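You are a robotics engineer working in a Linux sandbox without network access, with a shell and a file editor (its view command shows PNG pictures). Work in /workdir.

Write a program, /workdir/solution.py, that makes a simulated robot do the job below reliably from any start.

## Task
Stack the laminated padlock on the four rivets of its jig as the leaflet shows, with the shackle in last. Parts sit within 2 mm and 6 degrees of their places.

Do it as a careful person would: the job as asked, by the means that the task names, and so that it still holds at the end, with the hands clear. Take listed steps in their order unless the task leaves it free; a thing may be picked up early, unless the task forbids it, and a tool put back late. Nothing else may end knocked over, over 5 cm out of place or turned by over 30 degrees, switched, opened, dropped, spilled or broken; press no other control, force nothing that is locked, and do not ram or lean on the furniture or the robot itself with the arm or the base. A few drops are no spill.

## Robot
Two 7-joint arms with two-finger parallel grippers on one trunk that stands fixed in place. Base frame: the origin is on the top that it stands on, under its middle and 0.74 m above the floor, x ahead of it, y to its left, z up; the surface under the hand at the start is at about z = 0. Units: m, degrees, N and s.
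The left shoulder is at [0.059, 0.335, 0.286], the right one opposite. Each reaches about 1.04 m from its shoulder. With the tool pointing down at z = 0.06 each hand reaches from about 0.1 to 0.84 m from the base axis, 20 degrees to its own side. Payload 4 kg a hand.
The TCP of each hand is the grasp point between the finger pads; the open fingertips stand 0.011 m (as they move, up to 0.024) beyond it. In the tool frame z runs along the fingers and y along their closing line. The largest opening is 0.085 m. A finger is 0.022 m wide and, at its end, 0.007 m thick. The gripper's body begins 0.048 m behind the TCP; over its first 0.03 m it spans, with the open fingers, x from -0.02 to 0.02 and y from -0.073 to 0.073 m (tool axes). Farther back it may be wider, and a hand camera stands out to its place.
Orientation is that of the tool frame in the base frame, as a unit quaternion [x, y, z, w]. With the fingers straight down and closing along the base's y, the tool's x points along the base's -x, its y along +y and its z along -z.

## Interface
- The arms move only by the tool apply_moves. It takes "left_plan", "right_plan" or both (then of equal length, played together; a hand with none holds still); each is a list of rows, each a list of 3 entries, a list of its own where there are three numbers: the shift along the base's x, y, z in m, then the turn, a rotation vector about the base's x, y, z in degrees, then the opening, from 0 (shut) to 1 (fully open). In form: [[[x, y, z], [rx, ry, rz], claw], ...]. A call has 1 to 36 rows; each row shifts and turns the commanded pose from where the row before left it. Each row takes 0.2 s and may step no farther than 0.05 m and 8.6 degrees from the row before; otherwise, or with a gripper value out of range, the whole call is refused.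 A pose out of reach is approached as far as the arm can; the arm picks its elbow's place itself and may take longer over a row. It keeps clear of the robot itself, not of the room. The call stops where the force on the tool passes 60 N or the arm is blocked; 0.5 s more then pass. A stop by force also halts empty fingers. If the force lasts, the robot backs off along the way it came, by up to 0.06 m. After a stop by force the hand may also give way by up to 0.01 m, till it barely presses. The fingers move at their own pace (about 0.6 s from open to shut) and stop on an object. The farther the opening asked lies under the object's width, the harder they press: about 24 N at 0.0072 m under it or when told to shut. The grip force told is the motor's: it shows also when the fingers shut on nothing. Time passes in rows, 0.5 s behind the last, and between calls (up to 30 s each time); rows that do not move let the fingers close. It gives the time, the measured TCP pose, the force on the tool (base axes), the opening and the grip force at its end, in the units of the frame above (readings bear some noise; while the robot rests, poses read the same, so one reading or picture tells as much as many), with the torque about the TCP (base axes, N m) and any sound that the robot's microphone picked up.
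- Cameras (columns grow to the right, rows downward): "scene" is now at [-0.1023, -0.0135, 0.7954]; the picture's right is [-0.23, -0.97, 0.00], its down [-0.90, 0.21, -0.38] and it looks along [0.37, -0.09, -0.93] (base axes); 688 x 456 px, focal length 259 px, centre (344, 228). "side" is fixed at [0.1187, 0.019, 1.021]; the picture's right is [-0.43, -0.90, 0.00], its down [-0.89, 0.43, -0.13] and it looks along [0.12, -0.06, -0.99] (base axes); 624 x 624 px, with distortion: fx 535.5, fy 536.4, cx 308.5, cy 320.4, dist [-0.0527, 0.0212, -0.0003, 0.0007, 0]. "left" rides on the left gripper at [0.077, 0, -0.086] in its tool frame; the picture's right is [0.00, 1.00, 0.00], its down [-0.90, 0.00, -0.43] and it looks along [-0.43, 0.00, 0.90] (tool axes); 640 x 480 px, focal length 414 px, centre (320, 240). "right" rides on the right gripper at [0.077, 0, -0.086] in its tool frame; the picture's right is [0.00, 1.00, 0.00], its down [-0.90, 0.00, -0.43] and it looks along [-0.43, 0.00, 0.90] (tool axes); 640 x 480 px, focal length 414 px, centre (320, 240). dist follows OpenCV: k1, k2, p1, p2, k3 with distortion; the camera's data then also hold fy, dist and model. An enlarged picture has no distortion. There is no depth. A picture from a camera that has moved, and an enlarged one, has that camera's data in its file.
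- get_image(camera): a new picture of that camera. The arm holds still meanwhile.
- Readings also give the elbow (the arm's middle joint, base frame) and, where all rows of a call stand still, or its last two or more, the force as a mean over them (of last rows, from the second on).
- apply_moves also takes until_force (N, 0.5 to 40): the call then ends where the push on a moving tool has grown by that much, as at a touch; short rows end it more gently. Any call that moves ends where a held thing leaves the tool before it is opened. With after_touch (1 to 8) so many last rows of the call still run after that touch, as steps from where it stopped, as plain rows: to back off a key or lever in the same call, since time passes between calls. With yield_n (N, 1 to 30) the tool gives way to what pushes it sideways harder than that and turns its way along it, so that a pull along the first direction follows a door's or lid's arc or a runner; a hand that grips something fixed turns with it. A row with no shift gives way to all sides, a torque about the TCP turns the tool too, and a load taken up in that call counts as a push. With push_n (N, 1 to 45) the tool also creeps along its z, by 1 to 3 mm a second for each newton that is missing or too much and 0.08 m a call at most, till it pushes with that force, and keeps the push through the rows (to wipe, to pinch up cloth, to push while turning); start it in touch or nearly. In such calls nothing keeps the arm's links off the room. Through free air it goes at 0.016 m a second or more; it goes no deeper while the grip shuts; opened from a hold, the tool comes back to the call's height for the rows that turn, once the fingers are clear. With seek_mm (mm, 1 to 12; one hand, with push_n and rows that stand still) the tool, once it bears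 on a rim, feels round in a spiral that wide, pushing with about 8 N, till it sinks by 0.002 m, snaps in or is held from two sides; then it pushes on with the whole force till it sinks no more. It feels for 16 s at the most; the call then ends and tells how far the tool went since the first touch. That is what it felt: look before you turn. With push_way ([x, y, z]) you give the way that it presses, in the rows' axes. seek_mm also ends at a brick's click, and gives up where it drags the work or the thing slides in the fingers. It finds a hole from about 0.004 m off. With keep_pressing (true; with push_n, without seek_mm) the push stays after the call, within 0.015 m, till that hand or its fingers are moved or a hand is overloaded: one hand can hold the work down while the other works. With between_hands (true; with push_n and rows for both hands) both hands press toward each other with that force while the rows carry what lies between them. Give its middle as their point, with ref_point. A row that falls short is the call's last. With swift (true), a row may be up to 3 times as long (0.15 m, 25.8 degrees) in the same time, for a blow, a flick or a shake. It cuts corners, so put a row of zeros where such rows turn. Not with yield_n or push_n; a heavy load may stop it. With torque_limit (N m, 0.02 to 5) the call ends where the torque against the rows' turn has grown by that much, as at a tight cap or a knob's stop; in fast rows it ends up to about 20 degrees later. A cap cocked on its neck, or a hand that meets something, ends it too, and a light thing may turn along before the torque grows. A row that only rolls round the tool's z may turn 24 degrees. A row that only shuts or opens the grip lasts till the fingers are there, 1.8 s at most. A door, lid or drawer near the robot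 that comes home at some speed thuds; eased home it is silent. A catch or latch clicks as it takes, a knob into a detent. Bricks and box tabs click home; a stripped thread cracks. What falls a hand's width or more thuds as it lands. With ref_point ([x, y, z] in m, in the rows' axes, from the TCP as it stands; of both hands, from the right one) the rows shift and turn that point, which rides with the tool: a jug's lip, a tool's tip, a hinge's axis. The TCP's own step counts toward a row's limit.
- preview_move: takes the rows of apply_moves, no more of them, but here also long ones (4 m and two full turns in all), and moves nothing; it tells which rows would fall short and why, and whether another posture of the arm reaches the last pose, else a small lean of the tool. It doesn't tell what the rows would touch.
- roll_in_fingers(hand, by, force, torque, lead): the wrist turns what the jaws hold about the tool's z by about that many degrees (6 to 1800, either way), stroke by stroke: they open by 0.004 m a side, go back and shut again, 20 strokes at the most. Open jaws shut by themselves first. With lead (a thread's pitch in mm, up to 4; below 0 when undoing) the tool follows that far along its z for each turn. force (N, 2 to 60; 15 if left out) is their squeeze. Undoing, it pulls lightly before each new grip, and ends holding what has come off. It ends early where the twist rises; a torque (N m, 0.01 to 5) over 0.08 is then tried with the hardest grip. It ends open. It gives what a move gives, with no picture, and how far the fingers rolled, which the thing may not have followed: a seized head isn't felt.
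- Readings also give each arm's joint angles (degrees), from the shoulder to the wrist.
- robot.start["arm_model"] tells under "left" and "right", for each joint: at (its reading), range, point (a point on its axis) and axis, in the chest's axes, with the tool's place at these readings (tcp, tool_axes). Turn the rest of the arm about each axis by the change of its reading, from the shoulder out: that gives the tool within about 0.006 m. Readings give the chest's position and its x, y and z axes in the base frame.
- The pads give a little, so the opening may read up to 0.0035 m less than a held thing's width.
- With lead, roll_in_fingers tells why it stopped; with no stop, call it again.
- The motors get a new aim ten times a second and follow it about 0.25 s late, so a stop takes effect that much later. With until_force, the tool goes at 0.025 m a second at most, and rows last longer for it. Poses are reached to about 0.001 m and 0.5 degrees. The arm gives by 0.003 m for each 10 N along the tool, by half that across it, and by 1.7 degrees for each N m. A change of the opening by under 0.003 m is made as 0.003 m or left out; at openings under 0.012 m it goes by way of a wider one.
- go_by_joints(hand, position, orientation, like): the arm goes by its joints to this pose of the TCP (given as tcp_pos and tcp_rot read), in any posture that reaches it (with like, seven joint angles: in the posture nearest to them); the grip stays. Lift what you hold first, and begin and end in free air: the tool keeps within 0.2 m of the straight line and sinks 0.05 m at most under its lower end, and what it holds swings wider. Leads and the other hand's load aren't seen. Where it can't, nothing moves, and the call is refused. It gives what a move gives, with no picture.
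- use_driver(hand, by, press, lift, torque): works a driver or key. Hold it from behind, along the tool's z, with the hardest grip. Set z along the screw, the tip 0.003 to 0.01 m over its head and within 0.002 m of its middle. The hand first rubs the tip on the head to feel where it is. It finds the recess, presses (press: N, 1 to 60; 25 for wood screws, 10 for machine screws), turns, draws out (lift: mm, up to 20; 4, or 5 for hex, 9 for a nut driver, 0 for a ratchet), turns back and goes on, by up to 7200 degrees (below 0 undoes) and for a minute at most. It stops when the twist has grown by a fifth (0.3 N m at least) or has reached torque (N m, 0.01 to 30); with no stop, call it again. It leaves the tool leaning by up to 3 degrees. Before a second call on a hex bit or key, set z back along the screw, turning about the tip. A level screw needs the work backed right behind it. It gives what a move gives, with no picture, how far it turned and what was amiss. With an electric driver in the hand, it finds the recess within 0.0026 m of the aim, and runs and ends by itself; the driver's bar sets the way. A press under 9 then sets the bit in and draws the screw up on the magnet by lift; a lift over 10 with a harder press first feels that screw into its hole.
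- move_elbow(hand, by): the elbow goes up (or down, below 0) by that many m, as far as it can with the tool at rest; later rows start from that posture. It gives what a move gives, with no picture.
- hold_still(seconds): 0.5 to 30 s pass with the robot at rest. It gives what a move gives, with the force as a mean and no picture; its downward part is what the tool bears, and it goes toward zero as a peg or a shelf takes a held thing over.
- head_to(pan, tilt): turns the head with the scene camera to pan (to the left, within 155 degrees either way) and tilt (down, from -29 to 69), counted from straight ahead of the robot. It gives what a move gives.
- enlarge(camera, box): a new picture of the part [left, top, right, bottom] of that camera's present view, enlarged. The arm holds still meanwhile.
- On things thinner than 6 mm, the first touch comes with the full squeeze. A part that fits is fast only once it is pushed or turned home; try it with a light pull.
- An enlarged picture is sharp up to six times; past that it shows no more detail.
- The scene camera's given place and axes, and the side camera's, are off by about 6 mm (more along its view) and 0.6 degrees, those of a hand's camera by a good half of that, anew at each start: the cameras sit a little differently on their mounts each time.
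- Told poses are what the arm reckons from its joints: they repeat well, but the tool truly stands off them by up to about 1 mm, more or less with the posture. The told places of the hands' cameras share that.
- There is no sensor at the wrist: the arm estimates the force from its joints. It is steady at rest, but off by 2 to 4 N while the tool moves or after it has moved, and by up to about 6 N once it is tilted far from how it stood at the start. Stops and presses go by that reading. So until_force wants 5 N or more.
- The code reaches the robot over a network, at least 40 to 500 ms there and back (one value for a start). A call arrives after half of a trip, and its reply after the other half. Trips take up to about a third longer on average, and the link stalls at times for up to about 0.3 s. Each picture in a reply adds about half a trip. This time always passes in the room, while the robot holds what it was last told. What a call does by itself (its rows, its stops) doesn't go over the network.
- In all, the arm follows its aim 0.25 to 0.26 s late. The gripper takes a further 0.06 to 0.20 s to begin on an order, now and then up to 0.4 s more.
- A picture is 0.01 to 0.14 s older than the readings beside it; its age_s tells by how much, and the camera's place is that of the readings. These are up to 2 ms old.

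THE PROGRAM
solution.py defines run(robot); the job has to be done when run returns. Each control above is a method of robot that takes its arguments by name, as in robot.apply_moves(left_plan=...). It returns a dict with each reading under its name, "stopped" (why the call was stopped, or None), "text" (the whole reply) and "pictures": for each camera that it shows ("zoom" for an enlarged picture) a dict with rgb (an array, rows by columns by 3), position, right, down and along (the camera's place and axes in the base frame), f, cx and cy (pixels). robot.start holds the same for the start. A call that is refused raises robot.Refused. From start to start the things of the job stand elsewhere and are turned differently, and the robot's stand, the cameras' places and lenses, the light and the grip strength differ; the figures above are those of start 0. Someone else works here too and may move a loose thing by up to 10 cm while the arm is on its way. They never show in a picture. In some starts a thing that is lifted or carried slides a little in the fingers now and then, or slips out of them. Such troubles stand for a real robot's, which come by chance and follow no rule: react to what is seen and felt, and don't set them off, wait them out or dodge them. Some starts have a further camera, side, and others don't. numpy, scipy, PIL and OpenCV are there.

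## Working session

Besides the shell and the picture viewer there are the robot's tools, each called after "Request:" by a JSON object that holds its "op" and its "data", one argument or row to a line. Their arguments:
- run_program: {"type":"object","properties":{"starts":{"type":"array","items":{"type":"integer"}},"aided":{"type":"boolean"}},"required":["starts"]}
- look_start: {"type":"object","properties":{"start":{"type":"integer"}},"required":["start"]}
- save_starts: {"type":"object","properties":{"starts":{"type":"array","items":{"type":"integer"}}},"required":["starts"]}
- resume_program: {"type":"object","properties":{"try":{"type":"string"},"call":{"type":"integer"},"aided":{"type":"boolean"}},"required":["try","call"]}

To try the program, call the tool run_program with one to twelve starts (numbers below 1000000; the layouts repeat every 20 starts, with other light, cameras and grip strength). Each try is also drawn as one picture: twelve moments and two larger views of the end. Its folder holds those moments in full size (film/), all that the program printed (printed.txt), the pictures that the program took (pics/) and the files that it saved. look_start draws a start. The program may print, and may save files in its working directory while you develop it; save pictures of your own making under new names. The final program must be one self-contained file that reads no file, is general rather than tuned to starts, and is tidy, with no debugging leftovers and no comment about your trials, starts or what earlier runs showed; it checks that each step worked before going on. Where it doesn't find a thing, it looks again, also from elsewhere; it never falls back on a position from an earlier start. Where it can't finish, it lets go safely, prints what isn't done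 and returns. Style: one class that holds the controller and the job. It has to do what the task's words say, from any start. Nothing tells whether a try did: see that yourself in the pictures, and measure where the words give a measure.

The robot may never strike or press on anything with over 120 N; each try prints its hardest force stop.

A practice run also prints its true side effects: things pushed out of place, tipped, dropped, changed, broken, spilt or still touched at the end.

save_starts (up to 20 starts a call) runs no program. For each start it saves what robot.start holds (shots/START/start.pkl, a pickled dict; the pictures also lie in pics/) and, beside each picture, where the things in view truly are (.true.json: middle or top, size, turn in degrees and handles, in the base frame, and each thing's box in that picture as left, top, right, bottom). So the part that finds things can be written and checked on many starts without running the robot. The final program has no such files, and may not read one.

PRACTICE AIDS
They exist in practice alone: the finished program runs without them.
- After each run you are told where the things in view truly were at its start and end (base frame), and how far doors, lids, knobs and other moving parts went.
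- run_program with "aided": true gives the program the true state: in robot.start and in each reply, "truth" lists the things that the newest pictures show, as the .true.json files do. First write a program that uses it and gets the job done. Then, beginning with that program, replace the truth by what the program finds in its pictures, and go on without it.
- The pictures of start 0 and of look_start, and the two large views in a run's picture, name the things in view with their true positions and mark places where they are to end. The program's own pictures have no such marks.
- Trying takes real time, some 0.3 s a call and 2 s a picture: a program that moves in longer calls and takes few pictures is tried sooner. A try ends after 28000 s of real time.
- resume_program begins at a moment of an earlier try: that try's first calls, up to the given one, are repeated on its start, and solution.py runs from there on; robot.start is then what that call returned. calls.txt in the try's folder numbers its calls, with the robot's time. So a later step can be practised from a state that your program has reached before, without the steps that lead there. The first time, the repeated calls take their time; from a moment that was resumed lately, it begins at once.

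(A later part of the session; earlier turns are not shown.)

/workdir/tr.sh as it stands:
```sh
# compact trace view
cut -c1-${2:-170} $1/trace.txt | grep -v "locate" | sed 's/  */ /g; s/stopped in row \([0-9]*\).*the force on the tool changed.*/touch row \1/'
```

Request:
{"op": "run_program", "data": {
  "starts": [200,201,202,203,204,205,206,207],
  "aided": true
}}

```text
start 200: the program ran to its end; ended at 989 s after 312 calls; force stops 0; side effects: none; picture: runs/026_start200/film.png
truly, at the start (base frame, m): blue bumper middle [0.244, -0.286, 0.021], turned -80.0 degrees; silver body plate middle [0.223, 0.083, 0.019], turned -95.0 degrees; silver body plate middle [0.375, 0.165, 0.019], turned -95.0 degrees; silver body plate middle [0.239, 0.271, 0.019], turned -95.0 degrees; silver body plate middle [0.295, 0.077, 0.019], turned -95.0 degrees; silver body plate middle [0.303, 0.171, 0.019], turned -95.0 degrees; black window plate middle [0.367, 0.071, 0.019], turned -95.0 degrees; black window plate middle [0.311, 0.265, 0.019], turned -95.0 degrees; black window plate middle [0.315, -0.274, 0.019], turned -80.0 degrees; gold top plate middle [0.231, 0.177, 0.019], turned -95.0 degrees; gold top plate middle [0.383, 0.258, 0.019], turned -95.0 degrees; brass lock core middle [0.229, -0.159, 0.017], turned 17.0 degrees; red locking bar middle [0.351, -0.331, 0.015], turned 85.0 degrees; loose shackle middle [0.392, -0.297, 0.045], turned -80.0 degrees; laminated padlock leaflet middle [0.569, -0.091, 0.133], turned -90.0 degrees; plate board middle [0.303, 0.171, 0.009], turned -95.0 degrees
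truly, at the end (base frame, m): blue bumper middle [0.312, -0.103, 0.02], turned -94.0 degrees; silver body plate middle [0.223, 0.083, 0.019], turned -95.0 degrees; silver body plate middle [0.375, 0.165, 0.019], turned -95.0 degrees; silver body plate middle [0.239, 0.271, 0.019], turned -95.0 degrees; silver body plate middle [0.295, 0.077, 0.019], turned -95.0 degrees; silver body plate middle [0.303, 0.171, 0.019], turned -95.0 degrees; black window plate middle [0.367, 0.071, 0.019], turned -95.0 degrees; black window plate middle [0.311, 0.265, 0.019], turned -95.0 degrees; black window plate middle [0.315, -0.274, 0.019], turned -80.0 degrees; gold top plate middle [0.231, 0.177, 0.019], turned -95.0 degrees; gold top plate middle [0.383, 0.258, 0.019], turned -95.0 degrees; brass lock core middle [0.229, -0.159, 0.017], turned 17.0 degrees; red locking bar middle [0.351, -0.331, 0.015], turned 85.0 degrees; loose shackle middle [0.392, -0.297, 0.045], turned -80.0 degrees; padlock parts board middle [0.321, -0.309, 0.012], turned -80.0 degrees; plate board middle [0.303, 0.171, 0.009], turned -95.0 degrees
LOST bumper after 5.7s, moved [ 89.2 204.9 111.7], to jig [ -0.5   0.  144.9]
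retry bumper 16; retry bumper 16; retry bumper 16; retry bumper 16; retry bumper 16; retry bumper 16; retry bumper 16; retry bumper 16; retry bumper 16; retry bumper 16; retry bumper 16; retry bumper 16; retry bumper 16; retry bumper 16; retry bumper 16; Stopped: the bumper did not get to its place. Not stacked: bumper, body plate, body plate, body plate, body plate, body plate, core, window plate, bar, window plate, window plate, top plate, top plate, shackle

start 201: the program ran to its end; ended at 1785 s after 659 calls; force stops 0; side effects: none; picture: runs/026_start201/film.png
truly, at the start (base frame, m): blue bumper middle [0.173, -0.219, 0.021], turned -83.0 degrees; silver body plate middle [0.172, 0.13, 0.019], turned -93.0 degrees; silver body plate middle [0.32, 0.218, 0.019], turned -93.0 degrees; silver body plate middle [0.18, 0.318, 0.019], turned -93.0 degrees; silver body plate middle [0.244, 0.127, 0.019], turned -93.0 degrees; silver body plate middle [0.248, 0.221, 0.019], turned -93.0 degrees; black window plate middle [0.316, 0.124, 0.019], turned -93.0 degrees; black window plate middle [0.252, 0.315, 0.019], turned -93.0 degrees; black window plate middle [0.245, -0.21, 0.019], turned -83.0 degrees; gold top plate middle [0.176, 0.224, 0.019], turned -93.0 degrees; gold top plate middle [0.324, 0.312, 0.019], turned -93.0 degrees; brass lock core middle [0.368, -0.304, 0.026], turned 44.0 degrees; red locking bar middle [0.289, -0.284, 0.015], turned 132.0 degrees; loose shackle middle [0.321, -0.237, 0.045], turned -83.0 degrees; laminated padlock leaflet middle [0.524, 0.009, 0.133], turned -90.0 degrees; rivet jig middle [0.285, -0.03, 0.034], turned -90.0 degrees
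truly, at the end (base frame, m): blue bumper middle [0.284, -0.03, 0.02], turned -90.0 degrees; silver body plate middle [0.307, 0.431, 0.002], turned 179.0 degrees; silver body plate middle [0.319, 0.129, 0.023], turned -92.0 degrees; silver body plate middle [0.285, -0.03, 0.033], turned 90.0 degrees; silver body plate middle [0.284, -0.03, 0.025], turned -90.0 degrees; silver body plate middle [0.284, -0.03, 0.029], turned -90.0 degrees; black window plate middle [0.316, 0.124, 0.019], turned -93.0 degrees; black window plate middle [0.252, 0.315, 0.019], turned -93.0 degrees; black window plate middle [0.245, -0.21, 0.019], turned -83.0 degrees; gold top plate middle [0.176, 0.224, 0.019], turned -93.0 degrees; gold top plate middle [0.324, 0.312, 0.019], turned -93.0 degrees; brass lock core middle [0.284, -0.03, 0.033], turned -129.0 degrees; red locking bar middle [0.289, -0.284, 0.015], turned 132.0 degrees; loose shackle middle [0.321, -0.237, 0.045], turned -83.0 degrees; padlock parts board middle [0.249, -0.246, 0.012], turned -83.0 degrees; plate board middle [0.248, 0.221, 0.009], turned -93.0 degrees
LOST bumper after 5.8s, moved [ 80.8 116.9 112.1], to jig [-31.1 -72.8 145.5]
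retry bumper 16; LOST body plate after 6.0s, moved [  -6.  -113.3  114.1], to jig [ 30.3 134.6 145.9]
retry body plate 31; retry body plate 39; retry body plate 39; retry body plate 39; retry body plate 39; retry body plate 39; retry body plate 39; retry body plate 39; retry body plate 39; retry body plate 39; LOST core after 7.1s, moved [-80.6 273.1  92.6], to jig [ -0.1  -0.9 148.1]
retry core 16; retry core 16; retry core 16; retry core 16; retry core 16; retry core 16; retry core 16; retry core 16; retry core 16; retry core 16; retry core 16; retry core 16; retry core 16; retry core 16; retry core 16; Stopped: the core did not get to its place. Not stacked: core, window plate, bar, window plate, window plate, top plate, top plate, shackle

start 202: the program ran to its end; ended at 1035 s after 332 calls; force stops 0; side effects: none; picture: runs/026_start202/film.png
truly, at the start (base frame, m): blue bumper middle [0.172, -0.218, 0.021], turned -78.0 degrees; silver body plate middle [0.192, 0.108, 0.019], turned -91.0 degrees; silver body plate middle [0.338, 0.2, 0.019], turned -91.0 degrees; silver body plate middle [0.195, 0.296, 0.019], turned -91.0 degrees; silver body plate middle [0.264, 0.107, 0.019], turned -91.0 degrees; silver body plate middle [0.266, 0.201, 0.019], turned -91.0 degrees; black window plate middle [0.336, 0.106, 0.019], turned -91.0 degrees; black window plate middle [0.267, 0.295, 0.019], turned -91.0 degrees; black window plate middle [0.243, -0.203, 0.019], turned -78.0 degrees; gold top plate middle [0.194, 0.202, 0.019], turned -91.0 degrees; gold top plate middle [0.339, 0.294, 0.019], turned -91.0 degrees; brass lock core middle [0.182, -0.024, 0.017], turned -130.0 degrees; red locking bar middle [0.276, -0.263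, 0.015], turned 112.0 degrees; loose shackle middle [0.32, -0.223, 0.045], turned -78.0 degrees; laminated padlock leaflet middle [0.511, -0.086, 0.133], turned -90.0 degrees; rivet jig middle [0.285, -0.03, 0.034], turned -90.0 degrees
truly, at the end (base frame, m): blue bumper middle [0.268, -0.05, 0.02], turned -98.0 degrees; silver body plate middle [0.192, 0.108, 0.019], turned -91.0 degrees; silver body plate middle [0.338, 0.2, 0.019], turned -91.0 degrees; silver body plate middle [0.195, 0.296, 0.019], turned -91.0 degrees; silver body plate middle [0.264, 0.107, 0.019], turned -91.0 degrees; silver body plate middle [0.266, 0.201, 0.019], turned -91.0 degrees; black window plate middle [0.336, 0.106, 0.019], turned -91.0 degrees; black window plate middle [0.267, 0.295, 0.019], turned -91.0 degrees; black window plate middle [0.243, -0.203, 0.019], turned -78.0 degrees; gold top plate middle [0.194, 0.202, 0.019], turned -91.0 degrees; gold top plate middle [0.339, 0.294, 0.019], turned -91.0 degrees; brass lock core middle [0.182, -0.024, 0.017], turned -130.0 degrees; red locking bar middle [0.276, -0.263, 0.015], turned 112.0 degrees; loose shackle middle [0.32, -0.223, 0.045], turned -78.0 degrees; padlock parts board middle [0.25, -0.238, 0.012], turned -78.0 degrees; plate board middle [0.266, 0.201, 0.009], turned -91.0 degrees
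LOST bumper after 5.7s, moved [111.9 187.6  85.8], to jig [  0.1   0.1 118.6]
retry bumper 16; retry bumper 16; retry bumper 16; retry bumper 16; retry bumper 16; retry bumper 16; retry bumper 16; retry bumper 16; retry bumper 16; retry bumper 16; retry bumper 16; retry bumper 16; retry bumper 16; retry bumper 16; retry bumper 16; Stopped: the bumper did not get to its place. Not stacked: bumper, body plate, body plate, body plate, body plate, body plate, core, window plate, bar, window plate, window plate, top plate, top plate, shackle

start 203: the program ran to its end; ended at 549 s after 296 calls; force stops 0; side effects: none; picture: runs/026_start203/film.png
truly, at the start (base frame, m): blue bumper middle [0.182, -0.235, 0.021], turned -77.0 degrees; silver body plate middle [0.167, 0.155, 0.019], turned -99.0 degrees; silver body plate middle [0.324, 0.226, 0.019], turned -99.0 degrees; silver body plate middle [0.196, 0.341, 0.019], turned -99.0 degrees; silver body plate middle [0.239, 0.144, 0.019], turned -99.0 degrees; silver body plate middle [0.253, 0.237, 0.019], turned -99.0 degrees; black window plate middle [0.31, 0.133, 0.019], turned -99.0 degrees; black window plate middle [0.268, 0.33, 0.019], turned -99.0 degrees; black window plate middle [0.252, -0.22, 0.019], turned -77.0 degrees; gold top plate middle [0.182, 0.248, 0.019], turned -99.0 degrees; gold top plate middle [0.339, 0.319, 0.019], turned -99.0 degrees; brass lock core middle [0.153, -0.081, 0.017], turned -12.0 degrees; red locking bar middle [0.258, -0.299, 0.015], turned -68.0 degrees; loose shackle middle [0.33, -0.239, 0.045], turned -77.0 degrees; laminated padlock leaflet middle [0.53, -0.062, 0.133], turned -89.0 degrees; plate board middle [0.253, 0.237, 0.009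], turned -99.0 degrees
truly, at the end (base frame, m): blue bumper middle [0.286, -0.03, 0.02], turned -90.0 degrees; silver body plate middle [0.286, -0.03, 0.037], turned -90.0 degrees; silver body plate middle [0.286, -0.03, 0.025], turned -90.0 degrees; silver body plate middle [0.286, -0.03, 0.041], turned -90.0 degrees; silver body plate middle [0.286, -0.03, 0.029], turned -90.0 degrees; silver body plate middle [0.286, -0.03, 0.033], turned -90.0 degrees; black window plate middle [0.286, -0.03, 0.045], turned -90.0 degrees; black window plate middle [0.286, -0.03, 0.053], turned -90.0 degrees; black window plate middle [0.286, -0.03, 0.049], turned -90.0 degrees; gold top plate middle [0.286, -0.03, 0.057], turned -90.0 degrees; gold top plate middle [0.286, -0.03, 0.061], turned -90.0 degrees; brass lock core middle [0.286, -0.03, 0.033], turned -12.0 degrees; red locking bar middle [0.286, -0.03, 0.049], turned -90.0 degrees; loose shackle middle [0.286, -0.03, 0.079], turned -90.0 degrees; padlock parts board middle [0.26, -0.254, 0.012], turned -77.0 degrees; plate board middle [0.253, 0.237, 0.009], turned -99.0 degrees
LOST core after 3.8s, moved [-0.3  0.1 74.8], to jig [-131.   -51.1  118.7]
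retry core 16; retry core 16; LOST bar after 5.3s, moved [ 15.3  59.8 106.6], to jig [ -13.3 -209.   144.8]
retry bar 43; LOST top plate after 4.2s, moved [ -22.9 -251.8  111.1], to jig [ 30.4  95.4 144.8]
retry top plate 59; LOST shackle after 3.9s, moved [ 0.1 -0.3 82.8], to jig [  43.6 -209.7  144.9]
retry shackle 43; The padlock is stacked.

start 204: the program ran to its end; ended at 589 s after 293 calls; force stops 0; side effects: none; picture: runs/026_start204/film.png
truly, at the start (base frame, m): blue bumper middle [0.233, -0.141, 0.021], turned -93.0 degrees; silver body plate middle [0.25, 0.132, 0.019], turned -86.0 degrees; silver body plate middle [0.386, 0.237, 0.019], turned -86.0 degrees; silver body plate middle [0.236, 0.32, 0.019], turned -86.0 degrees; silver body plate middle [0.322, 0.138, 0.019], turned -86.0 degrees; silver body plate middle [0.314, 0.231, 0.019], turned -86.0 degrees; black window plate middle [0.393, 0.143, 0.019], turned -86.0 degrees; black window plate middle [0.307, 0.325, 0.019], turned -86.0 degrees; black window plate middle [0.305, -0.145, 0.019], turned -93.0 degrees; gold top plate middle [0.243, 0.226, 0.019], turned -86.0 degrees; gold top plate middle [0.379, 0.33, 0.019], turned -86.0 degrees; brass lock core middle [0.201, -0.264, 0.026], turned 86.0 degrees; red locking bar middle [0.299, -0.233, 0.015], turned -93.0 degrees; loose shackle middle [0.374, -0.185, 0.045], turned -93.0 degrees; laminated padlock leaflet middle [0.569, 0.035, 0.133], turned -92.0 degrees; plate board middle [0.314, 0.231, 0.009], turned -86.0 degrees
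truly, at the end (base frame, m): blue bumper middle [0.334, 0.02, 0.02], turned -90.0 degrees; silver body plate middle [0.334, 0.02, 0.033], turned -90.0 degrees; silver body plate middle [0.334, 0.02, 0.037], turned -90.0 degrees; silver body plate middle [0.334, 0.02, 0.025], turned -90.0 degrees; silver body plate middle [0.334, 0.02, 0.041], turned -90.0 degrees; silver body plate middle [0.334, 0.02, 0.029], turned -90.0 degrees; black window plate middle [0.334, 0.02, 0.049], turned -90.0 degrees; black window plate middle [0.334, 0.02, 0.053], turned -90.0 degrees; black window plate middle [0.334, 0.02, 0.045], turned -90.0 degrees; gold top plate middle [0.334, 0.02, 0.057], turned -90.0 degrees; gold top plate middle [0.334, 0.02, 0.061], turned -90.0 degrees; brass lock core middle [0.334, 0.021, 0.033], turned 79.0 degrees; red locking bar middle [0.334, 0.02, 0.049], turned 90.0 degrees; loose shackle middle [0.334, 0.02, 0.079], turned -90.0 degrees; plate board middle [0.314, 0.231, 0.009], turned -86.0 degrees; padlock parts board middle [0.302, -0.181, 0.012], turned -94.0 degrees
LOST body plate after 1.6s, moved [ 0.5 -0.7 20.2], to jig [-12.3 116.7  51.3]
retry body plate 35; LOST core after 4.0s, moved [ 0.  -0.5 68.4], to jig [-131.9 -283.6  122.2]
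retry core 16; retry core 16; retry core 16; LOST bar after 5.9s, moved [ 33.  222.8 106.2], to jig [ -1.  -31.  144.9]
retry bar 43; LOST shackle after 4.3s, moved [-0.1  0.2 84.1], to jig [  40.1 -205.1  145.4]
retry shackle 43; The padlock is stacked.

start 205: the program ran to its end; ended at 338 s after 175 calls; force stops 0; side effects: none; picture: runs/026_start205/film.png
truly, at the start (base frame, m): blue bumper middle [0.23, -0.321, 0.021], turned -88.0 degrees; silver body plate middle [0.241, 0.013, 0.019], turned -82.0 degrees; silver body plate middle [0.371, 0.125, 0.019], turned -82.0 degrees; silver body plate middle [0.216, 0.199, 0.019], turned -82.0 degrees; silver body plate middle [0.312, 0.022, 0.019], turned -82.0 degrees; silver body plate middle [0.3, 0.116, 0.019], turned -82.0 degrees; black window plate middle [0.383, 0.032, 0.019], turned -82.0 degrees; black window plate middle [0.287, 0.209, 0.019], turned -82.0 degrees; black window plate middle [0.302, -0.319, 0.019], turned -89.0 degrees; gold top plate middle [0.228, 0.106, 0.019], turned -82.0 degrees; gold top plate middle [0.358, 0.218, 0.019], turned -82.0 degrees; brass lock core middle [0.454, -0.465, 0.017], turned 62.0 degrees; red locking bar middle [0.265, -0.402, 0.015], turned -79.0 degrees; loose shackle middle [0.375, -0.353, 0.045], turned -88.0 degrees; laminated padlock leaflet middle [0.564, -0.089, 0.133], turned -86.0 degrees; padlock parts board middle [0.303, -0.355, 0.012], turned -88.0 degrees
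truly, at the end (base frame, m): blue bumper middle [0.336, -0.13, 0.02], turned -90.0 degrees; silver body plate middle [0.336, -0.13, 0.029], turned -90.0 degrees; silver body plate middle [0.336, -0.13, 0.033], turned -90.0 degrees; silver body plate middle [0.335, -0.13, 0.041], turned -91.0 degrees; silver body plate middle [0.336, -0.13, 0.025], turned -90.0 degrees; silver body plate middle [0.336, -0.13, 0.037], turned -91.0 degrees; black window plate middle [0.383, 0.032, 0.019], turned -82.0 degrees; black window plate middle [0.287, 0.209, 0.019], turned -82.0 degrees; black window plate middle [0.302, -0.319, 0.019], turned -89.0 degrees; gold top plate middle [0.228, 0.106, 0.019], turned -82.0 degrees; gold top plate middle [0.358, 0.218, 0.019], turned -82.0 degrees; brass lock core middle [0.45, -0.185, 0.008], turned -16.0 degrees; red locking bar middle [0.265, -0.402, 0.015], turned -79.0 degrees; loose shackle middle [0.375, -0.353, 0.045], turned -88.0 degrees; padlock parts board middle [0.303, -0.355, 0.012], turned -88.0 degrees
LOST core after 5.8s, moved [-33.8 225.3 101.1], to jig [  85.3 -109.3  145.4]
retry core 16; retry core 16; retry core 16; retry core 16; retry core 16; retry core 16; retry core 16; retry core 16; retry core 16; retry core 16; retry core 16; retry core 16; retry core 16; retry core 16; retry core 16; Stopped: the core did not get to its place. Not stacked: core, window plate, bar, window plate, window plate, top plate, top plate, shackle

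start 206: the program ran to its end; ended at 631 s after 345 calls; force stops 0; side effects: none; picture: runs/026_start206/film.png
truly, at the start (base frame, m): blue bumper middle [0.291, -0.223, 0.021], turned -93.0 degrees; silver body plate middle [0.294, 0.129, 0.019], turned -78.0 degrees; silver body plate middle [0.415, 0.251, 0.019], turned -78.0 degrees; silver body plate middle [0.255, 0.313, 0.019], turned -78.0 degrees; silver body plate middle [0.364, 0.144, 0.019], turned -78.0 degrees; silver body plate middle [0.345, 0.236, 0.019], turned -78.0 degrees; black window plate middle [0.435, 0.159, 0.019], turned -78.0 degrees; black window plate middle [0.325, 0.328, 0.019], turned -78.0 degrees; black window plate middle [0.363, -0.227, 0.019], turned -93.0 degrees; gold top plate middle [0.275, 0.221, 0.019], turned -78.0 degrees; gold top plate middle [0.396, 0.343, 0.019], turned -78.0 degrees; brass lock core middle [0.249, -0.078, 0.017], turned -32.0 degrees; red locking bar middle [0.39, -0.297, 0.015], turned -135.0 degrees; loose shackle middle [0.433, -0.266, 0.045], turned -93.0 degrees; plate board middle [0.345, 0.236, 0.009], turned -78.0 degrees; laminated padlock leaflet middle [0.623, -0.045, 0.133], turned -91.0 degrees
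truly, at the end (base frame, m): blue bumper middle [0.386, -0.03, 0.02], turned -90.0 degrees; silver body plate middle [0.386, -0.03, 0.029], turned -90.0 degrees; silver body plate middle [0.386, -0.03, 0.037], turned -90.0 degrees; silver body plate middle [0.386, -0.03, 0.041], turned -90.0 degrees; silver body plate middle [0.386, -0.03, 0.025], turned -90.0 degrees; silver body plate middle [0.386, -0.03, 0.033], turned -90.0 degrees; black window plate middle [0.386, -0.03, 0.045], turned -90.0 degrees; black window plate middle [0.386, -0.03, 0.053], turned -90.0 degrees; black window plate middle [0.386, -0.03, 0.049], turned -90.0 degrees; gold top plate middle [0.385, -0.03, 0.057], turned -90.0 degrees; gold top plate middle [0.385, -0.03, 0.061], turned -90.0 degrees; brass lock core middle [0.386, -0.03, 0.033], turned -170.0 degrees; red locking bar middle [0.386, -0.03, 0.049], turned -90.0 degrees; loose shackle middle [0.385, -0.03, 0.079], turned -90.0 degrees; padlock parts board middle [0.361, -0.263, 0.012], turned -93.0 degrees; plate board middle [0.345, 0.236, 0.009], turned -78.0 degrees
LOST core after 5.2s, moved [136.7  47.6 101. ], to jig [  0.3   0.1 145.6]
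retry core 16; retry core 16; LOST bar after 3.5s, moved [ 0.3 -0.3 77.8], to jig [   6.2 -267.3  116.6]
retry bar 43; retry window plate 51; LOST shackle after 5.2s, moved [-39.1 210.4  85.7], to jig [  8.  -24.6 145.5]
retry shackle 43; retry shackle 43; retry shackle 43; The padlock is stacked.

start 207: the program ran to its end; ended at 729 s after 462 calls; force stops 0; side effects: none; picture: runs/026_start207/film.png
truly, at the start (base frame, m): blue bumper middle [0.228, -0.247, 0.021], turned -88.0 degrees; silver body plate middle [0.212, 0.099, 0.019], turned -103.0 degrees; silver body plate middle [0.373, 0.159, 0.019], turned -103.0 degrees; silver body plate middle [0.253, 0.283, 0.019], turned -103.0 degrees; silver body plate middle [0.282, 0.084, 0.019], turned -103.0 degrees; silver body plate middle [0.303, 0.175, 0.019], turned -103.0 degrees; black window plate middle [0.353, 0.068, 0.019], turned -103.0 degrees; black window plate middle [0.324, 0.267, 0.019], turned -103.0 degrees; black window plate middle [0.3, -0.244, 0.019], turned -88.0 degrees; gold top plate middle [0.233, 0.191, 0.019], turned -103.0 degrees; gold top plate middle [0.394, 0.251, 0.019], turned -103.0 degrees; brass lock core middle [0.221, -0.398, 0.017], turned 13.0 degrees; red locking bar middle [0.348, -0.302, 0.015], turned -80.0 degrees; loose shackle middle [0.373, -0.277, 0.045], turned -88.0 degrees; laminated padlock leaflet middle [0.575, -0.115, 0.133], turned -91.0 degrees; plate board middle [0.303, 0.175, 0.009], turned -103.0 degrees
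truly, at the end (base frame, m): blue bumper middle [0.335, -0.08, 0.02], turned -90.0 degrees; silver body plate middle [0.335, -0.08, 0.037], turned -90.0 degrees; silver body plate middle [0.336, -0.08, 0.025], turned -90.0 degrees; silver body plate middle [0.335, -0.08, 0.041], turned -90.0 degrees; silver body plate middle [0.335, -0.08, 0.029], turned -90.0 degrees; silver body plate middle [0.335, -0.08, 0.033], turned -90.0 degrees; black window plate middle [0.335, -0.08, 0.045], turned -90.0 degrees; black window plate middle [0.335, -0.08, 0.053], turned -90.0 degrees; black window plate middle [0.335, -0.08, 0.049], turned -90.0 degrees; gold top plate middle [0.336, -0.08, 0.061], turned -90.0 degrees; gold top plate middle [0.335, -0.08, 0.057], turned -90.0 degrees; brass lock core middle [0.335, -0.081, 0.033], turned -11.0 degrees; red locking bar middle [0.336, -0.081, 0.049], turned -90.0 degrees; loose shackle middle [0.418, -0.276, 0.016], turned -83.0 degrees; padlock parts board middle [0.301, -0.28, 0.012], turned -88.0 degrees; plate board middle [0.303, 0.175, 0.009], turned -103.0 degrees
LOST core after 3.9s, moved [ 0.5 -0.3 72.6], to jig [-112.  -313.8  119.2]
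retry core 16; retry core 16; retry core 16; LOST bar after 4.8s, moved [  0.9 112.3 108.5], to jig [  16.3 -107.9  146. ]
retry bar 43; LOST top plate after 6.5s, moved [ 103.2 -271.1   59.1], to jig [ 0.  -0.1 89.7]
LOST shackle after 4.1s, moved [ 0.4 32.  83.2], to jig [  37.8 -164.1  144.7]
retry shackle 43; retry shackle 43; retry shackle 43; retry shackle 43; retry shackle 43; retry shackle 43; retry shackle 43; retry shackle 43; retry shackle 43; retry shackle 43; retry shackle 43; retry shackle 43; retry shackle 43; retry shackle 43; retry shackle 43; Stopped: the shackle did not get to its place. Not stacked: shackle
```

```bash
cd /workdir; sh tr.sh runs/026_start200 150 | grep -v "^ scan" | sed -n '1,75p' | cut -c1-150
```

```text
 straighten True
 straighten True
 recognise p2 body plate 0.68 [238. 269.7 17. 85. 0. -0. ]
 recognise p3 body plate 0.84 [301.6 169.6 17. 85. 0. 0. ]
 recognise p4 body plate 0.85 [373.4 163.5 17. 85.1 0. -0. ]
 recognise p5 top plate 0.84 [229.8 175.8 17. 85. 0. 0. ]
 recognise p6 top plate 0.68 [381.4 257.3 17. 85.2 -0. -0. ]
 recognise p7 window plate 0.77 [309.7 263.2 17. 85. 0. 0. ]
 recognise p8 top plate 0.15 [298. 128.5 17. 85. 0. 0. ]
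 recognise p9 body plate 0.12 [371.2 138.1 17. 85.1 -0. -0. ]
 recognise p10 body plate 0.12 [303.8 194.4 17. 85.1 0. 0. ]
 recognise p11 shackle 0.10 [295.4 115.5 17. 135.7 -0. 0. ]
 recognise p12 shackle 0.33 [354.8 82.2 8.5 84.3 13.2 -3.1]
 recognise p13 shackle 0.22 [362.6 68.9 0. 85. -0. -0. ]
 recognise p14 shackle 0.19 [372.2 99.6 17. 85. 0. -0. ]
 recognise p16 jig 0.53 [333.1 -80.7 0.1 90. -0. 0. ]
 recognise p17 body plate 0.63 [218.3 82.2 9. 85. 0. -0. ]
 recognise p18 body plate 0.77 [292.5 76.5 14.4 85.2 1.2 -4.6]
 recognise p19 window plate 0.83 [ 312.4 -274.8 17.9 100. 0.1 0.4]
 recognise p20 window plate 0.87 [364.5 70.3 17. 85. 0. -0. ]
 recognise p21 core 0.81 [ 226.8 -161.1 -0. -0. 0. -0. ]
 recognise p23 bumper 0.93 [ 243.9 -286.5 17. 100.1 0. -0. ]
 recognise p24 bar 0.98 [ 351.4 -331.3 9. 85.5 0. -0. ]
 recognise p25 shackle 0.87 [ 391.8 -296.7 9. 100.1 0. 0. ]
 plan bumper [ 243.9 -286.5 17. ] left (180, 70, 0) cost 3.8 final True yaw 190>180 ok True
 recognise p27 bumper 0.92 [ 243.6 -285.8 16.9 100.1 0. -0. ]
 move left t=56.1 ok [-0.2 0.1 -0.2 -0. 0.1 -0.1] F [0.1, 1.2, -0.1] w 81.2 
 squeeze t=57.8 w 70.0 force 37.5
 pick [ 0.2 0. 16.1 -90.1 -0. 179.9] w 70.0 jig [333.1 -80.7 0.1 90. -0. 0. ]
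 move left t=63.5 SHORT [-0.3 0. 52.8 -0.4 0.1 -0.1] F [0.8, 1.2, -0.9] w 59.9 left the tool (injected) [71.4, 35.1, 24.3, 91.8, -16.8, 56.7, -
LOST bumper after 5.7s, moved [ 89.2 204.9 111.7], to jig [ -0.5 0. 144.9]
 set_down None
 insert None
 confirm False
 rummage p33 True [ 319.5 -104.4 14.6 90.2 0.2 -0. ]
ADD bumper 16 False t=78.4 cpu=63
 confirm False
 rummage p39 True [ 319. -104.3 15.4 90.6 -0.8 0.9]
ADD bumper 16 False t=118.5 cpu=114
 confirm False
 rummage p45 True [ 319.1 -104.3 15.2 90.3 -0.1 0.9]
ADD bumper 16 False t=158.9 cpu=163
 plan bumper [ 319.1 -104.3 15.2] left (90, 40, 0) cost 10.6 final True yaw 90>90 ok True
 recognise p46 bumper 0.85 [ 319.7 -104.9 15.5 90.4 0.3 -0. ]
 move left t=198.3 SHORT [ 1.1 0.4 47.4 -0. 0.2 -0. ] F [-0.7, 0.6, -1.0] w 51.2 touch row 5
 move left t=200.6 SHORT [ 1.1 0.8 34.9 -0. 0. -0. ] F [1.3, 1.5, -0.5] w 51.5 touch row 8
 pick None w 51.2 jig [332.9 -79.9 0.9 90. 0. 0. ]
 confirm False
 rummage p52 True [ 317.3 -104.3 14.4 88.9 0.9 -0.1]
ADD bumper 16 False t=214.3 cpu=211
 plan bumper [ 317.3 -104.3 14.4] left (90, 40, 0) cost 12.1 final True yaw 89>89 ok True
 recognise p53 bumper 0.85 [ 317.3 -104.6 15.7 89.2 0.2 0. ]
 move left t=253.4 SHORT [ 0.7 -0.4 48.9 -0. -0.5 -0. ] F [1.1, 1.7, -0.7] w 51.5 touch row 5
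 move left t=259.1 ok [ 0.7 0.2 -0.4 0.1 0.4 -0. ] F [2.2, 0.1, 0.3] w 51.5 
 squeeze t=265.1 w 44.0 force 43.3
 pick None w 51.2 jig [331. -80.1 0.8 88.7 0. 0. ]
 confirm False
 rummage p59 True [ 316.4 -103.8 14.7 88.7 0.3 0. ]
ADD bumper 16 False t=280.1 cpu=254
 plan bumper [ 316.4 -103.8 14.7] right (270, 40, 0) cost 9.3 final True yaw -91>-93 ok True
 recognise p60 bumper 0.87 [ 317.7 -103.9 16. 88.9 -0.3 0.2]
 move right t=327.8 ok [-0.2 -0.9 -0.7 -0. -0. -0. ] F [0.8, -0.1, 0.9] w 51.2 
 squeeze t=333.9 w 44.0 force 43.7
 pick None w 51.2 jig [327.4 -80. 0.3 86.7 0. 0. ]
 confirm False
 rummage p66 True [ 317.9 -103.6 15. 88.3 0.6 -0.3]
ADD bumper 16 False t=349.5 cpu=289
 plan bumper [ 317.9 -103.6 15. ] right (90, 40, 0) cost 8.4 final True yaw -272>-273 ok True
 recognise p67 bumper 0.81 [ 317.2 -103.7 16.8 88.6 0. -0. ]
 move right t=396.4 ok [ 0.3 0.4 -0. 0.2 0.1 -0.2] F [1.7, 1.0, 0.1] w 51.2 
 squeeze t=402.5 w 44.0 force 44.0
 pick None w 51.2 jig [328.5 -80. 1.6 86.6 0. 0. ]
 confirm False
 rummage p73 True [ 317.6 -103.5 14.9 87.9 0.3 -0.3]
ADD bumper 16 False t=423.7 cpu=318
```

View /workdir/runs/026_start200/film.png

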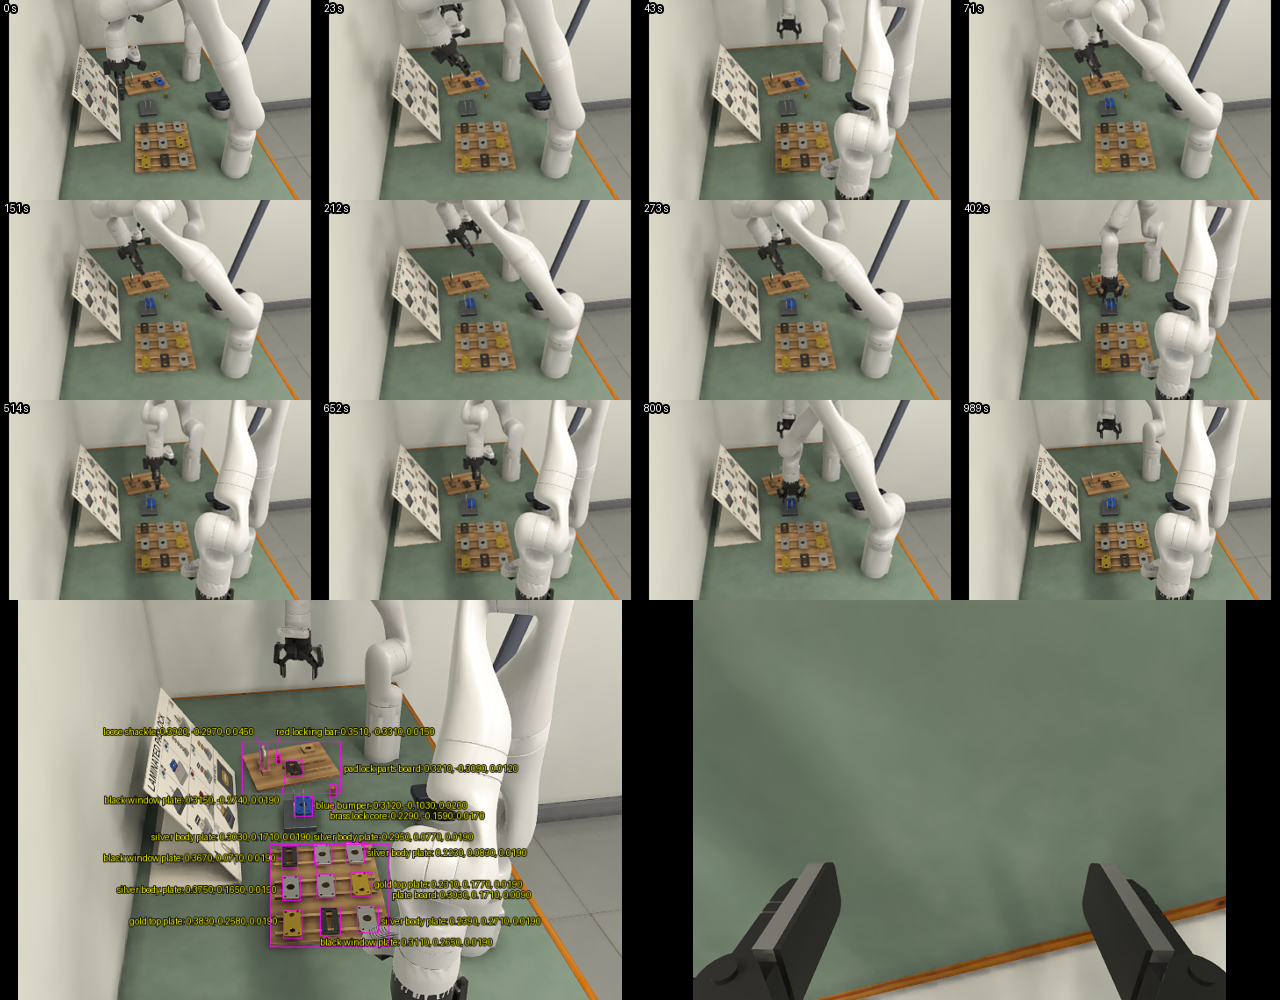

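```bash
cd /workdir && grep -H "^LOST" runs/0[01]*/printed.txt runs/02[0-5]*/printed.txt runs/0[01]*/trace.txt runs/02[0-5]*/trace.txt 2>/dev/null | grep trace | sed 's/runs.//; s/.trace.txt//; s/  */ /g' | cut -c1-130; ls runs | grep -c -E "^0(1[0-9]|2[0-5])"
```

```text
018_start4:LOST bar after 3.5s, moved [ 34.6 143.6 106.2], to jig [ -0.9 -108.6 145.4]
018_start5:LOST core after 4.5s, moved [-55.8 258.9 101.5], to jig [ 63.1 -74.2 145.9]
018_start9:LOST bumper after 2.6s, moved [ 6.8 10.3 112.6], to jig [ -94.7 -168.5 145.4]
018_start9:LOST top plate after 2.9s, moved [ -0.2 -13.3 111.3], to jig [ 45.1 349.1 146.1]
019_start17:LOST window plate after 3.4s, moved [-19.7 -77.6 114.1], to jig [ 10.8 34.2 144.1]
019_start17:LOST window plate after 2.6s, moved [ -0.8 -0.9 108.5], to jig [ 21.9 70.8 143.9]
019_start18:LOST top plate after 2.7s, moved [ 8.8 -18.3 112.8], to jig [-95.5 214.9 144.4]
019_start18:LOST top plate after 3.3s, moved [ 60.1 -124.7 110.8], to jig [-47.1 97.4 144.9]
023_start21:LOST body plate after 3.5s, moved [ 5.3 -38.2 114. ], to jig [ 40.2 209.5 144.7]
023_start21:LOST body plate after 1.7s, moved [-0.3 -0.7 19.5], to jig [-36.6 249.7 52. ]
025_start110:LOST window plate after 1.5s, moved [-0.6 -0.2 19.6], to jig [-29.8 329.6 51.3]
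025_start114:LOST body plate after 1.2s, moved [ 0.1 -0.2 20.7], to jig [ 42.5 205.4 51.4]
57
```

```bash
cd /workdir && sh tr.sh runs/026_start201 150 | grep -v "^ scan" | sed -n '/ADD body plate 27 True/,/ADD core 16 False/p' | cut -c1-130 | grep -v "squeeze\|measure\|insert None\|set_down" | head -120
```

```text
ADD body plate 27 True t=185.0 cpu=20
 plan body plate [319.4 217.8 17. ] right (180, 64, 0) cost 0.0 final True yaw -183>-181 ok True
 recognise p40 body plate 0.87 [319.9 218.6 16.9 87.4 0. -0. ]
 move right t=196.9 ok [ 0. -0.3 -0.5 -0.2 -0.1 -0.2] F [1.5, -0.5, 0.1] w 75.2 
 pick [ -0.1 -0. 14. -90.2 0.2 -179.9] w 63.8 jig [283.5 -29.7 -0.7 89.3 0. 0. ]
 move right t=204.8 SHORT [ 30.3 134.5 55.9 0.1 -0. -1. ] F [2.5, 0.5, 1.2] w 54.0 left the tool (injected) [64.2, 35.1, 7.2, 88.8
LOST body plate after 6.0s, moved [ -6. -113.3 114.1], to jig [ 30.3 134.6 145.9]
 rummage p45 True [259.6 -31.2 30.5 89.2 2.2 72. ]
ADD body plate 31 False t=223.1 cpu=64
 plan body plate [168. 131.1 9. ] right (0, 64, 0) cost 0.0 final True yaw -3>-0 ok True
 recognise p46 body plate 0.83 [172.2 130.7 16.9 87.4 0. 0. ]
 move right t=264.7 ok [ 0.5 0.2 -0.7 0. -0. 0.1] F [-0.1, 0.2, -0.3] w 74.9 
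 pick [ 0.5 -0. 13.8 90.1 -0. -180. ] w 63.8 jig [284.4 -29.8 -0.1 89.8 0. 0. ]
 move right t=277.6 ok [ 0.3 0.4 1.9 -0.1 -0.2 0.2] F [0.3, -0.3, 1.7] w 63.8 
 lower True
 confirm True
ADD body plate 31 True t=281.1 cpu=66
 plan body plate [179.8 318.3 17. ] right (180, 64, 0) cost 1.5 final True yaw -183>-181 ok True
 recognise p49 body plate 0.88 [179.8 318.7 16.9 87.4 -0. 0. ]
 move right t=296.9 ok [-0.1 -0.2 0.2 -0.1 0. -0.1] F [-1.4, 0.9, 0.3] w 74.9 
 pick [ 0.1 -0. 14.7 -90.1 0.1 -180. ] w 63.8 jig [284.9 -29.7 -1. 89.2 0. 0. ]
 move right t=310.7 ok [-0.1 0.2 2.1 -0.2 -0. -0.2] F [1.4, -0.6, 1.2] w 63.8 
 lower True
 confirm True
ADD body plate 35 True t=314.0 cpu=68
 plan body plate [259.6 -31.2 30.5] right (180, 64, 37) cost 17.2 final False yaw -181>-225 ok True
 recognise p52 body plate 0.27 [255.9 -28.4 13.5 89.4 0.1 62.4]
 pick None w 75.2 jig [283. -29.4 -1.1 89.4 0. 0. ]
 move right t=355.2 ok [ 0.2 -0.1 0.4 -0.1 -0.2 0.1] F [2.0, -0.2, -1.0] w 0.0 
 tamp None
 confirm False
 rummage p59 True [303.6 -29.8 16.6 88.1 -5.2 -60.1]
ADD body plate 39 False t=359.2 cpu=111
 plan body plate [303.6 -29.8 16.6] right (0, 64, 10) cost 17.9 final False yaw -2>-90 ok True
 recognise p60 body plate 0.42 [309. -32.4 2.7 89.7 -0.7 -42.1]
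 pick None w 75.2 jig [284.5 -29.6 -0.1 89.7 0. 0. ]
 move right t=429.0 ok [ 0.7 -0.2 0.9 -0.1 0. -0.1] F [2.0, -0.4, -0.9] w 0.0 
 tamp None
 confirm False
 rummage p67 True [302.6 -31. 13. 89.2 -1.6 -61.5]
ADD body plate 39 False t=432.9 cpu=148
 plan body plate [302.6 -31. 13. ] left (0, 64, 10) cost 19.9 final False yaw -1>90 ok True
 recognise p68 body plate 0.48 [296.5 -28.8 19.7 89.4 -0.2 -56.3]
 move left t=483.2 ok [-1.4 -1. -0.4 0. 0. 0. ] F [-0.2, -0.7, 1.3] w 75.2 
 pick None w 75.6 jig [284.3 -29.6 -0.1 89.7 0. 0. ]
 move left t=515.7 ok [-0.1 -0.9 0.5 -0.2 -0.1 0.2] F [0.6, -0.6, 0.0] w 0.0 
 tamp None
 confirm False
 rummage p75 True [305.3 -29.9 22.1 90.7 2.4 -62.8]
ADD body plate 39 False t=519.5 cpu=176
 plan body plate [305.3 -29.9 22.1] left (0, 64, 20) cost 16.1 final False yaw 1>45 ok True
 recognise p76 body plate 0.46 [285.8 -27.1 35.4 89.7 -0.3 -79. ]
 pick None w 75.2 jig [283.8 -30.1 -0.3 89.8 0. 0. ]
ADD body plate 39 False t=554.6 cpu=177
 plan body plate [285.8 -27.1 35.4] left (0, 64, 32) cost 24.7 final False yaw -0>45 ok True
 recognise p77 body plate 0.25 [283.1 -28.1 29.6 90.2 -0.4 -62.1]
 pick None w 75.2 jig [283.8 -30.1 -0.3 89.8 0. 0. ]
 rummage p82 True [263.5 -30.2 28.1 89.8 -0. 77. ]
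ADD body plate 39 False t=572.7 cpu=209
 plan body plate [263.5 -30.2 28.1] left (180, 64, 32) cost 18.6 final False yaw 180>45 ok True
 recognise p83 body plate 0.23 [273.5 -33.2 25.7 89.8 0.3 77.9]
 pick None w 75.2 jig [283. -30.1 -0.2 89.7 0. 0. ]
 move left t=645.7 ok [ 0.3 -0.9 0.7 -0.1 -0.2 0.2] F [0.0, -0.1, 0.5] w 0.0 
 tamp None
 confirm False
 rummage p90 True [303.2 -30.4 16.1 88.5 -4.4 -61.3]
ADD body plate 39 False t=649.5 cpu=255
 plan body plate [303.2 -30.4 16.1] left (0, 64, 10) cost 18.4 final False yaw -1>90 ok True
 recognise p91 body plate 0.42 [295.6 -29.2 23.1 92.4 -3.6 -64.6]
 pick None w 75.2 jig [283. -29.9 -0.2 89.7 0. 0. ]
 move left t=718.8 ok [ 0.1 -0.5 0.6 -0.1 -0.3 -0. ] F [-0.4, 0.8, 1.2] w 0.0 
 tamp None
 confirm False
 rummage p98 True [304.7 -31.4 23.2 89.4 -1.1 -74.1]
ADD body plate 39 False t=722.6 cpu=297
 plan body plate [304.7 -31.4 23.2] left (0, 64, 20) cost 21.6 final False yaw -1>135 ok False
 plan body plate [304.7 -31.4 23.2] right (0, 64, 20) cost 23.1 final False yaw -1>-90 ok True
 recognise p99 body plate 0.46 [289. -29.1 32.9 89.4 0.1 -80. ]
 move right t=775.2 ok [-0.1 0.4 0.1 0.2 -0.2 -0. ] F [1.2, 0.3, -1.7] w 75.2 
 pick [-10.3 -0. 20.8 89.9 -0.2 120.1] w 63.8 jig [283. -30. -0.3 89.8 0. 0. ]
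 move right t=786.6 SHORT [ 0.4 0.6 14.6 0.1 -0. 0.1] F [2.6, -0.7, 0.4] w 63.8 touch row 6
 move right t=788.6 SHORT [ 0.5 0.2 14.3 0.6 0. 0.2] F [2.1, -0.7, 1.9] w 63.8 touch row 5
ADD body plate 39 False t=791.8 cpu=298
 plan body plate [307. 411.5 0. ] left (180, 64, 0) cost 6.8 final True yaw 90>180 ok True
 recognise p100 body plate 0.47 [309.5 420.7 17. -0.8 -0. -0. ]
 move left t=809.4 ok [ 0.8 0.1 -0.5 -0.1 0.1 0.1] F [0.9, -0.2, 0.8] w 75.2 
 pick None w 75.2 jig [283. -30. -0.3 89.8 0. 0. ]
 recognise p102 body plate 0.77 [306.5 425.4 0. -1.9 0. 0. ]
ADD body plate 39 False t=825.6 cpu=300
 plan body plate [306.5 425.4 0. ] left (0, 64, 0) cost 4.2 final True yaw 268>180 ok True
 recognise p103 body plate 0.90 [306.7 424.6 2.7 -1.9 0.1 -0.5]
 move left t=838.8 ok [-0.3 0. 0.2 -0.2 0. 0.1] F [0.1, -0.6, 0.5] w 75.2 
 pick [ 0.1 -0. 18.1 90.1 -0. 179.8] w 63.8 jig [283. -30. -0.3 89.8 0. 0. ]
 move left t=852.6 SHORT [ 0.4 -0.8 33.1 0.1 -0.2 -0. ] F [0.1, 0.4, 0.5] w 63.8 touch row 6
 move left t=854.6 SHORT [ 0.5 -0.8 32.7 0.2 -0.2 -0. ] F [0.4, 0.4, 0.5] w 63.8 touch row 5
 lower False
 move left t=858.8 SHORT [-1. -0.2 32.3 -0.2 0.1 0.2] F [0.5, 0.7, 1.7] w 63.8 touch row 7
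 move left t=860.7 SHORT [-0.6 -0.5 32. -0.2 0.1 0.2] F [0.3, 0.2, 1.7] w 63.8 touch row 5
 lower False
 move left t=865.0 SHORT [ 0.5 0.2 31.7 -0.1 0. -0.2] F [0.2, 1.6, 1.6] w 63.8 touch row 8
 move left t=866.9 SHORT [ 0.5 0. 31.2 -0.2 0. -0.2] F [-0.3, 1.2, 0.9] w 63.8 touch row 5
 lower False
 move left t=871.4 SHORT [-0.4 -0.4 31.3 -0.1 0.1 -0.2] F [-0.4, 0.9, 0.5] w 63.8 touch row 8
 move left t=873.3 SHORT [ 0. -0.8 31.2 -0.1 -0. -0.2] F [-0.4, 0.8, 1.5] w 63.8 touch row 5
 lower False
 move left t=877.6 SHORT [ 0. 0. 31.4 -0.1 0.1 -0.1] F [-0.6, 0.0, 0.0] w 63.8 touch row 7
 move left t=879.5 SHORT [ 0.1 -0.2 31.2 -0.1 -0. -0.1] F [0.2, -0.1, -0.1] w 63.8 touch row 5
 lower False
 move left t=883.8 SHORT [-0.1 -0.5 31.1 0.3 0.1 0.2] F [-1.2, 0.6, 1.7] w 63.8 touch row 7
 move left t=885.8 SHORT [ 0.1 -0.6 30.7 -0. -0.4 0. ] F [-0.6, 0.2, 1.6] w 63.8 touch row 5
 lower False
 move left t=892.7 ok [-0.2 0.5 -0.2 0.2 0.4 0.4] F [-0.3, 0.4, -0.9] w 63.8 
 lower True
 move left t=905.3 ok [-0. 0.2 0.1 -0.1 0.1 0.2] F [0.2, 0.0, -0.5] w 0.0 
 tamp None
 confirm True
ADD body plate 39 True t=909.2 cpu=304
 plan core [ 368.7 -304.3 9. ] left (240, 16, 0) cost 3.3 final True yaw 150>90 ok True
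 recognise p114 core 0.89 [ 367.5 -303.7 9. 0. 0. -0. ]
 move left t=921.4 ok [ 0.4 -0.4 -0.3 0.2 -0.1 0.1] F [-0.5, -0.4, 0.0] w 27.0 
```

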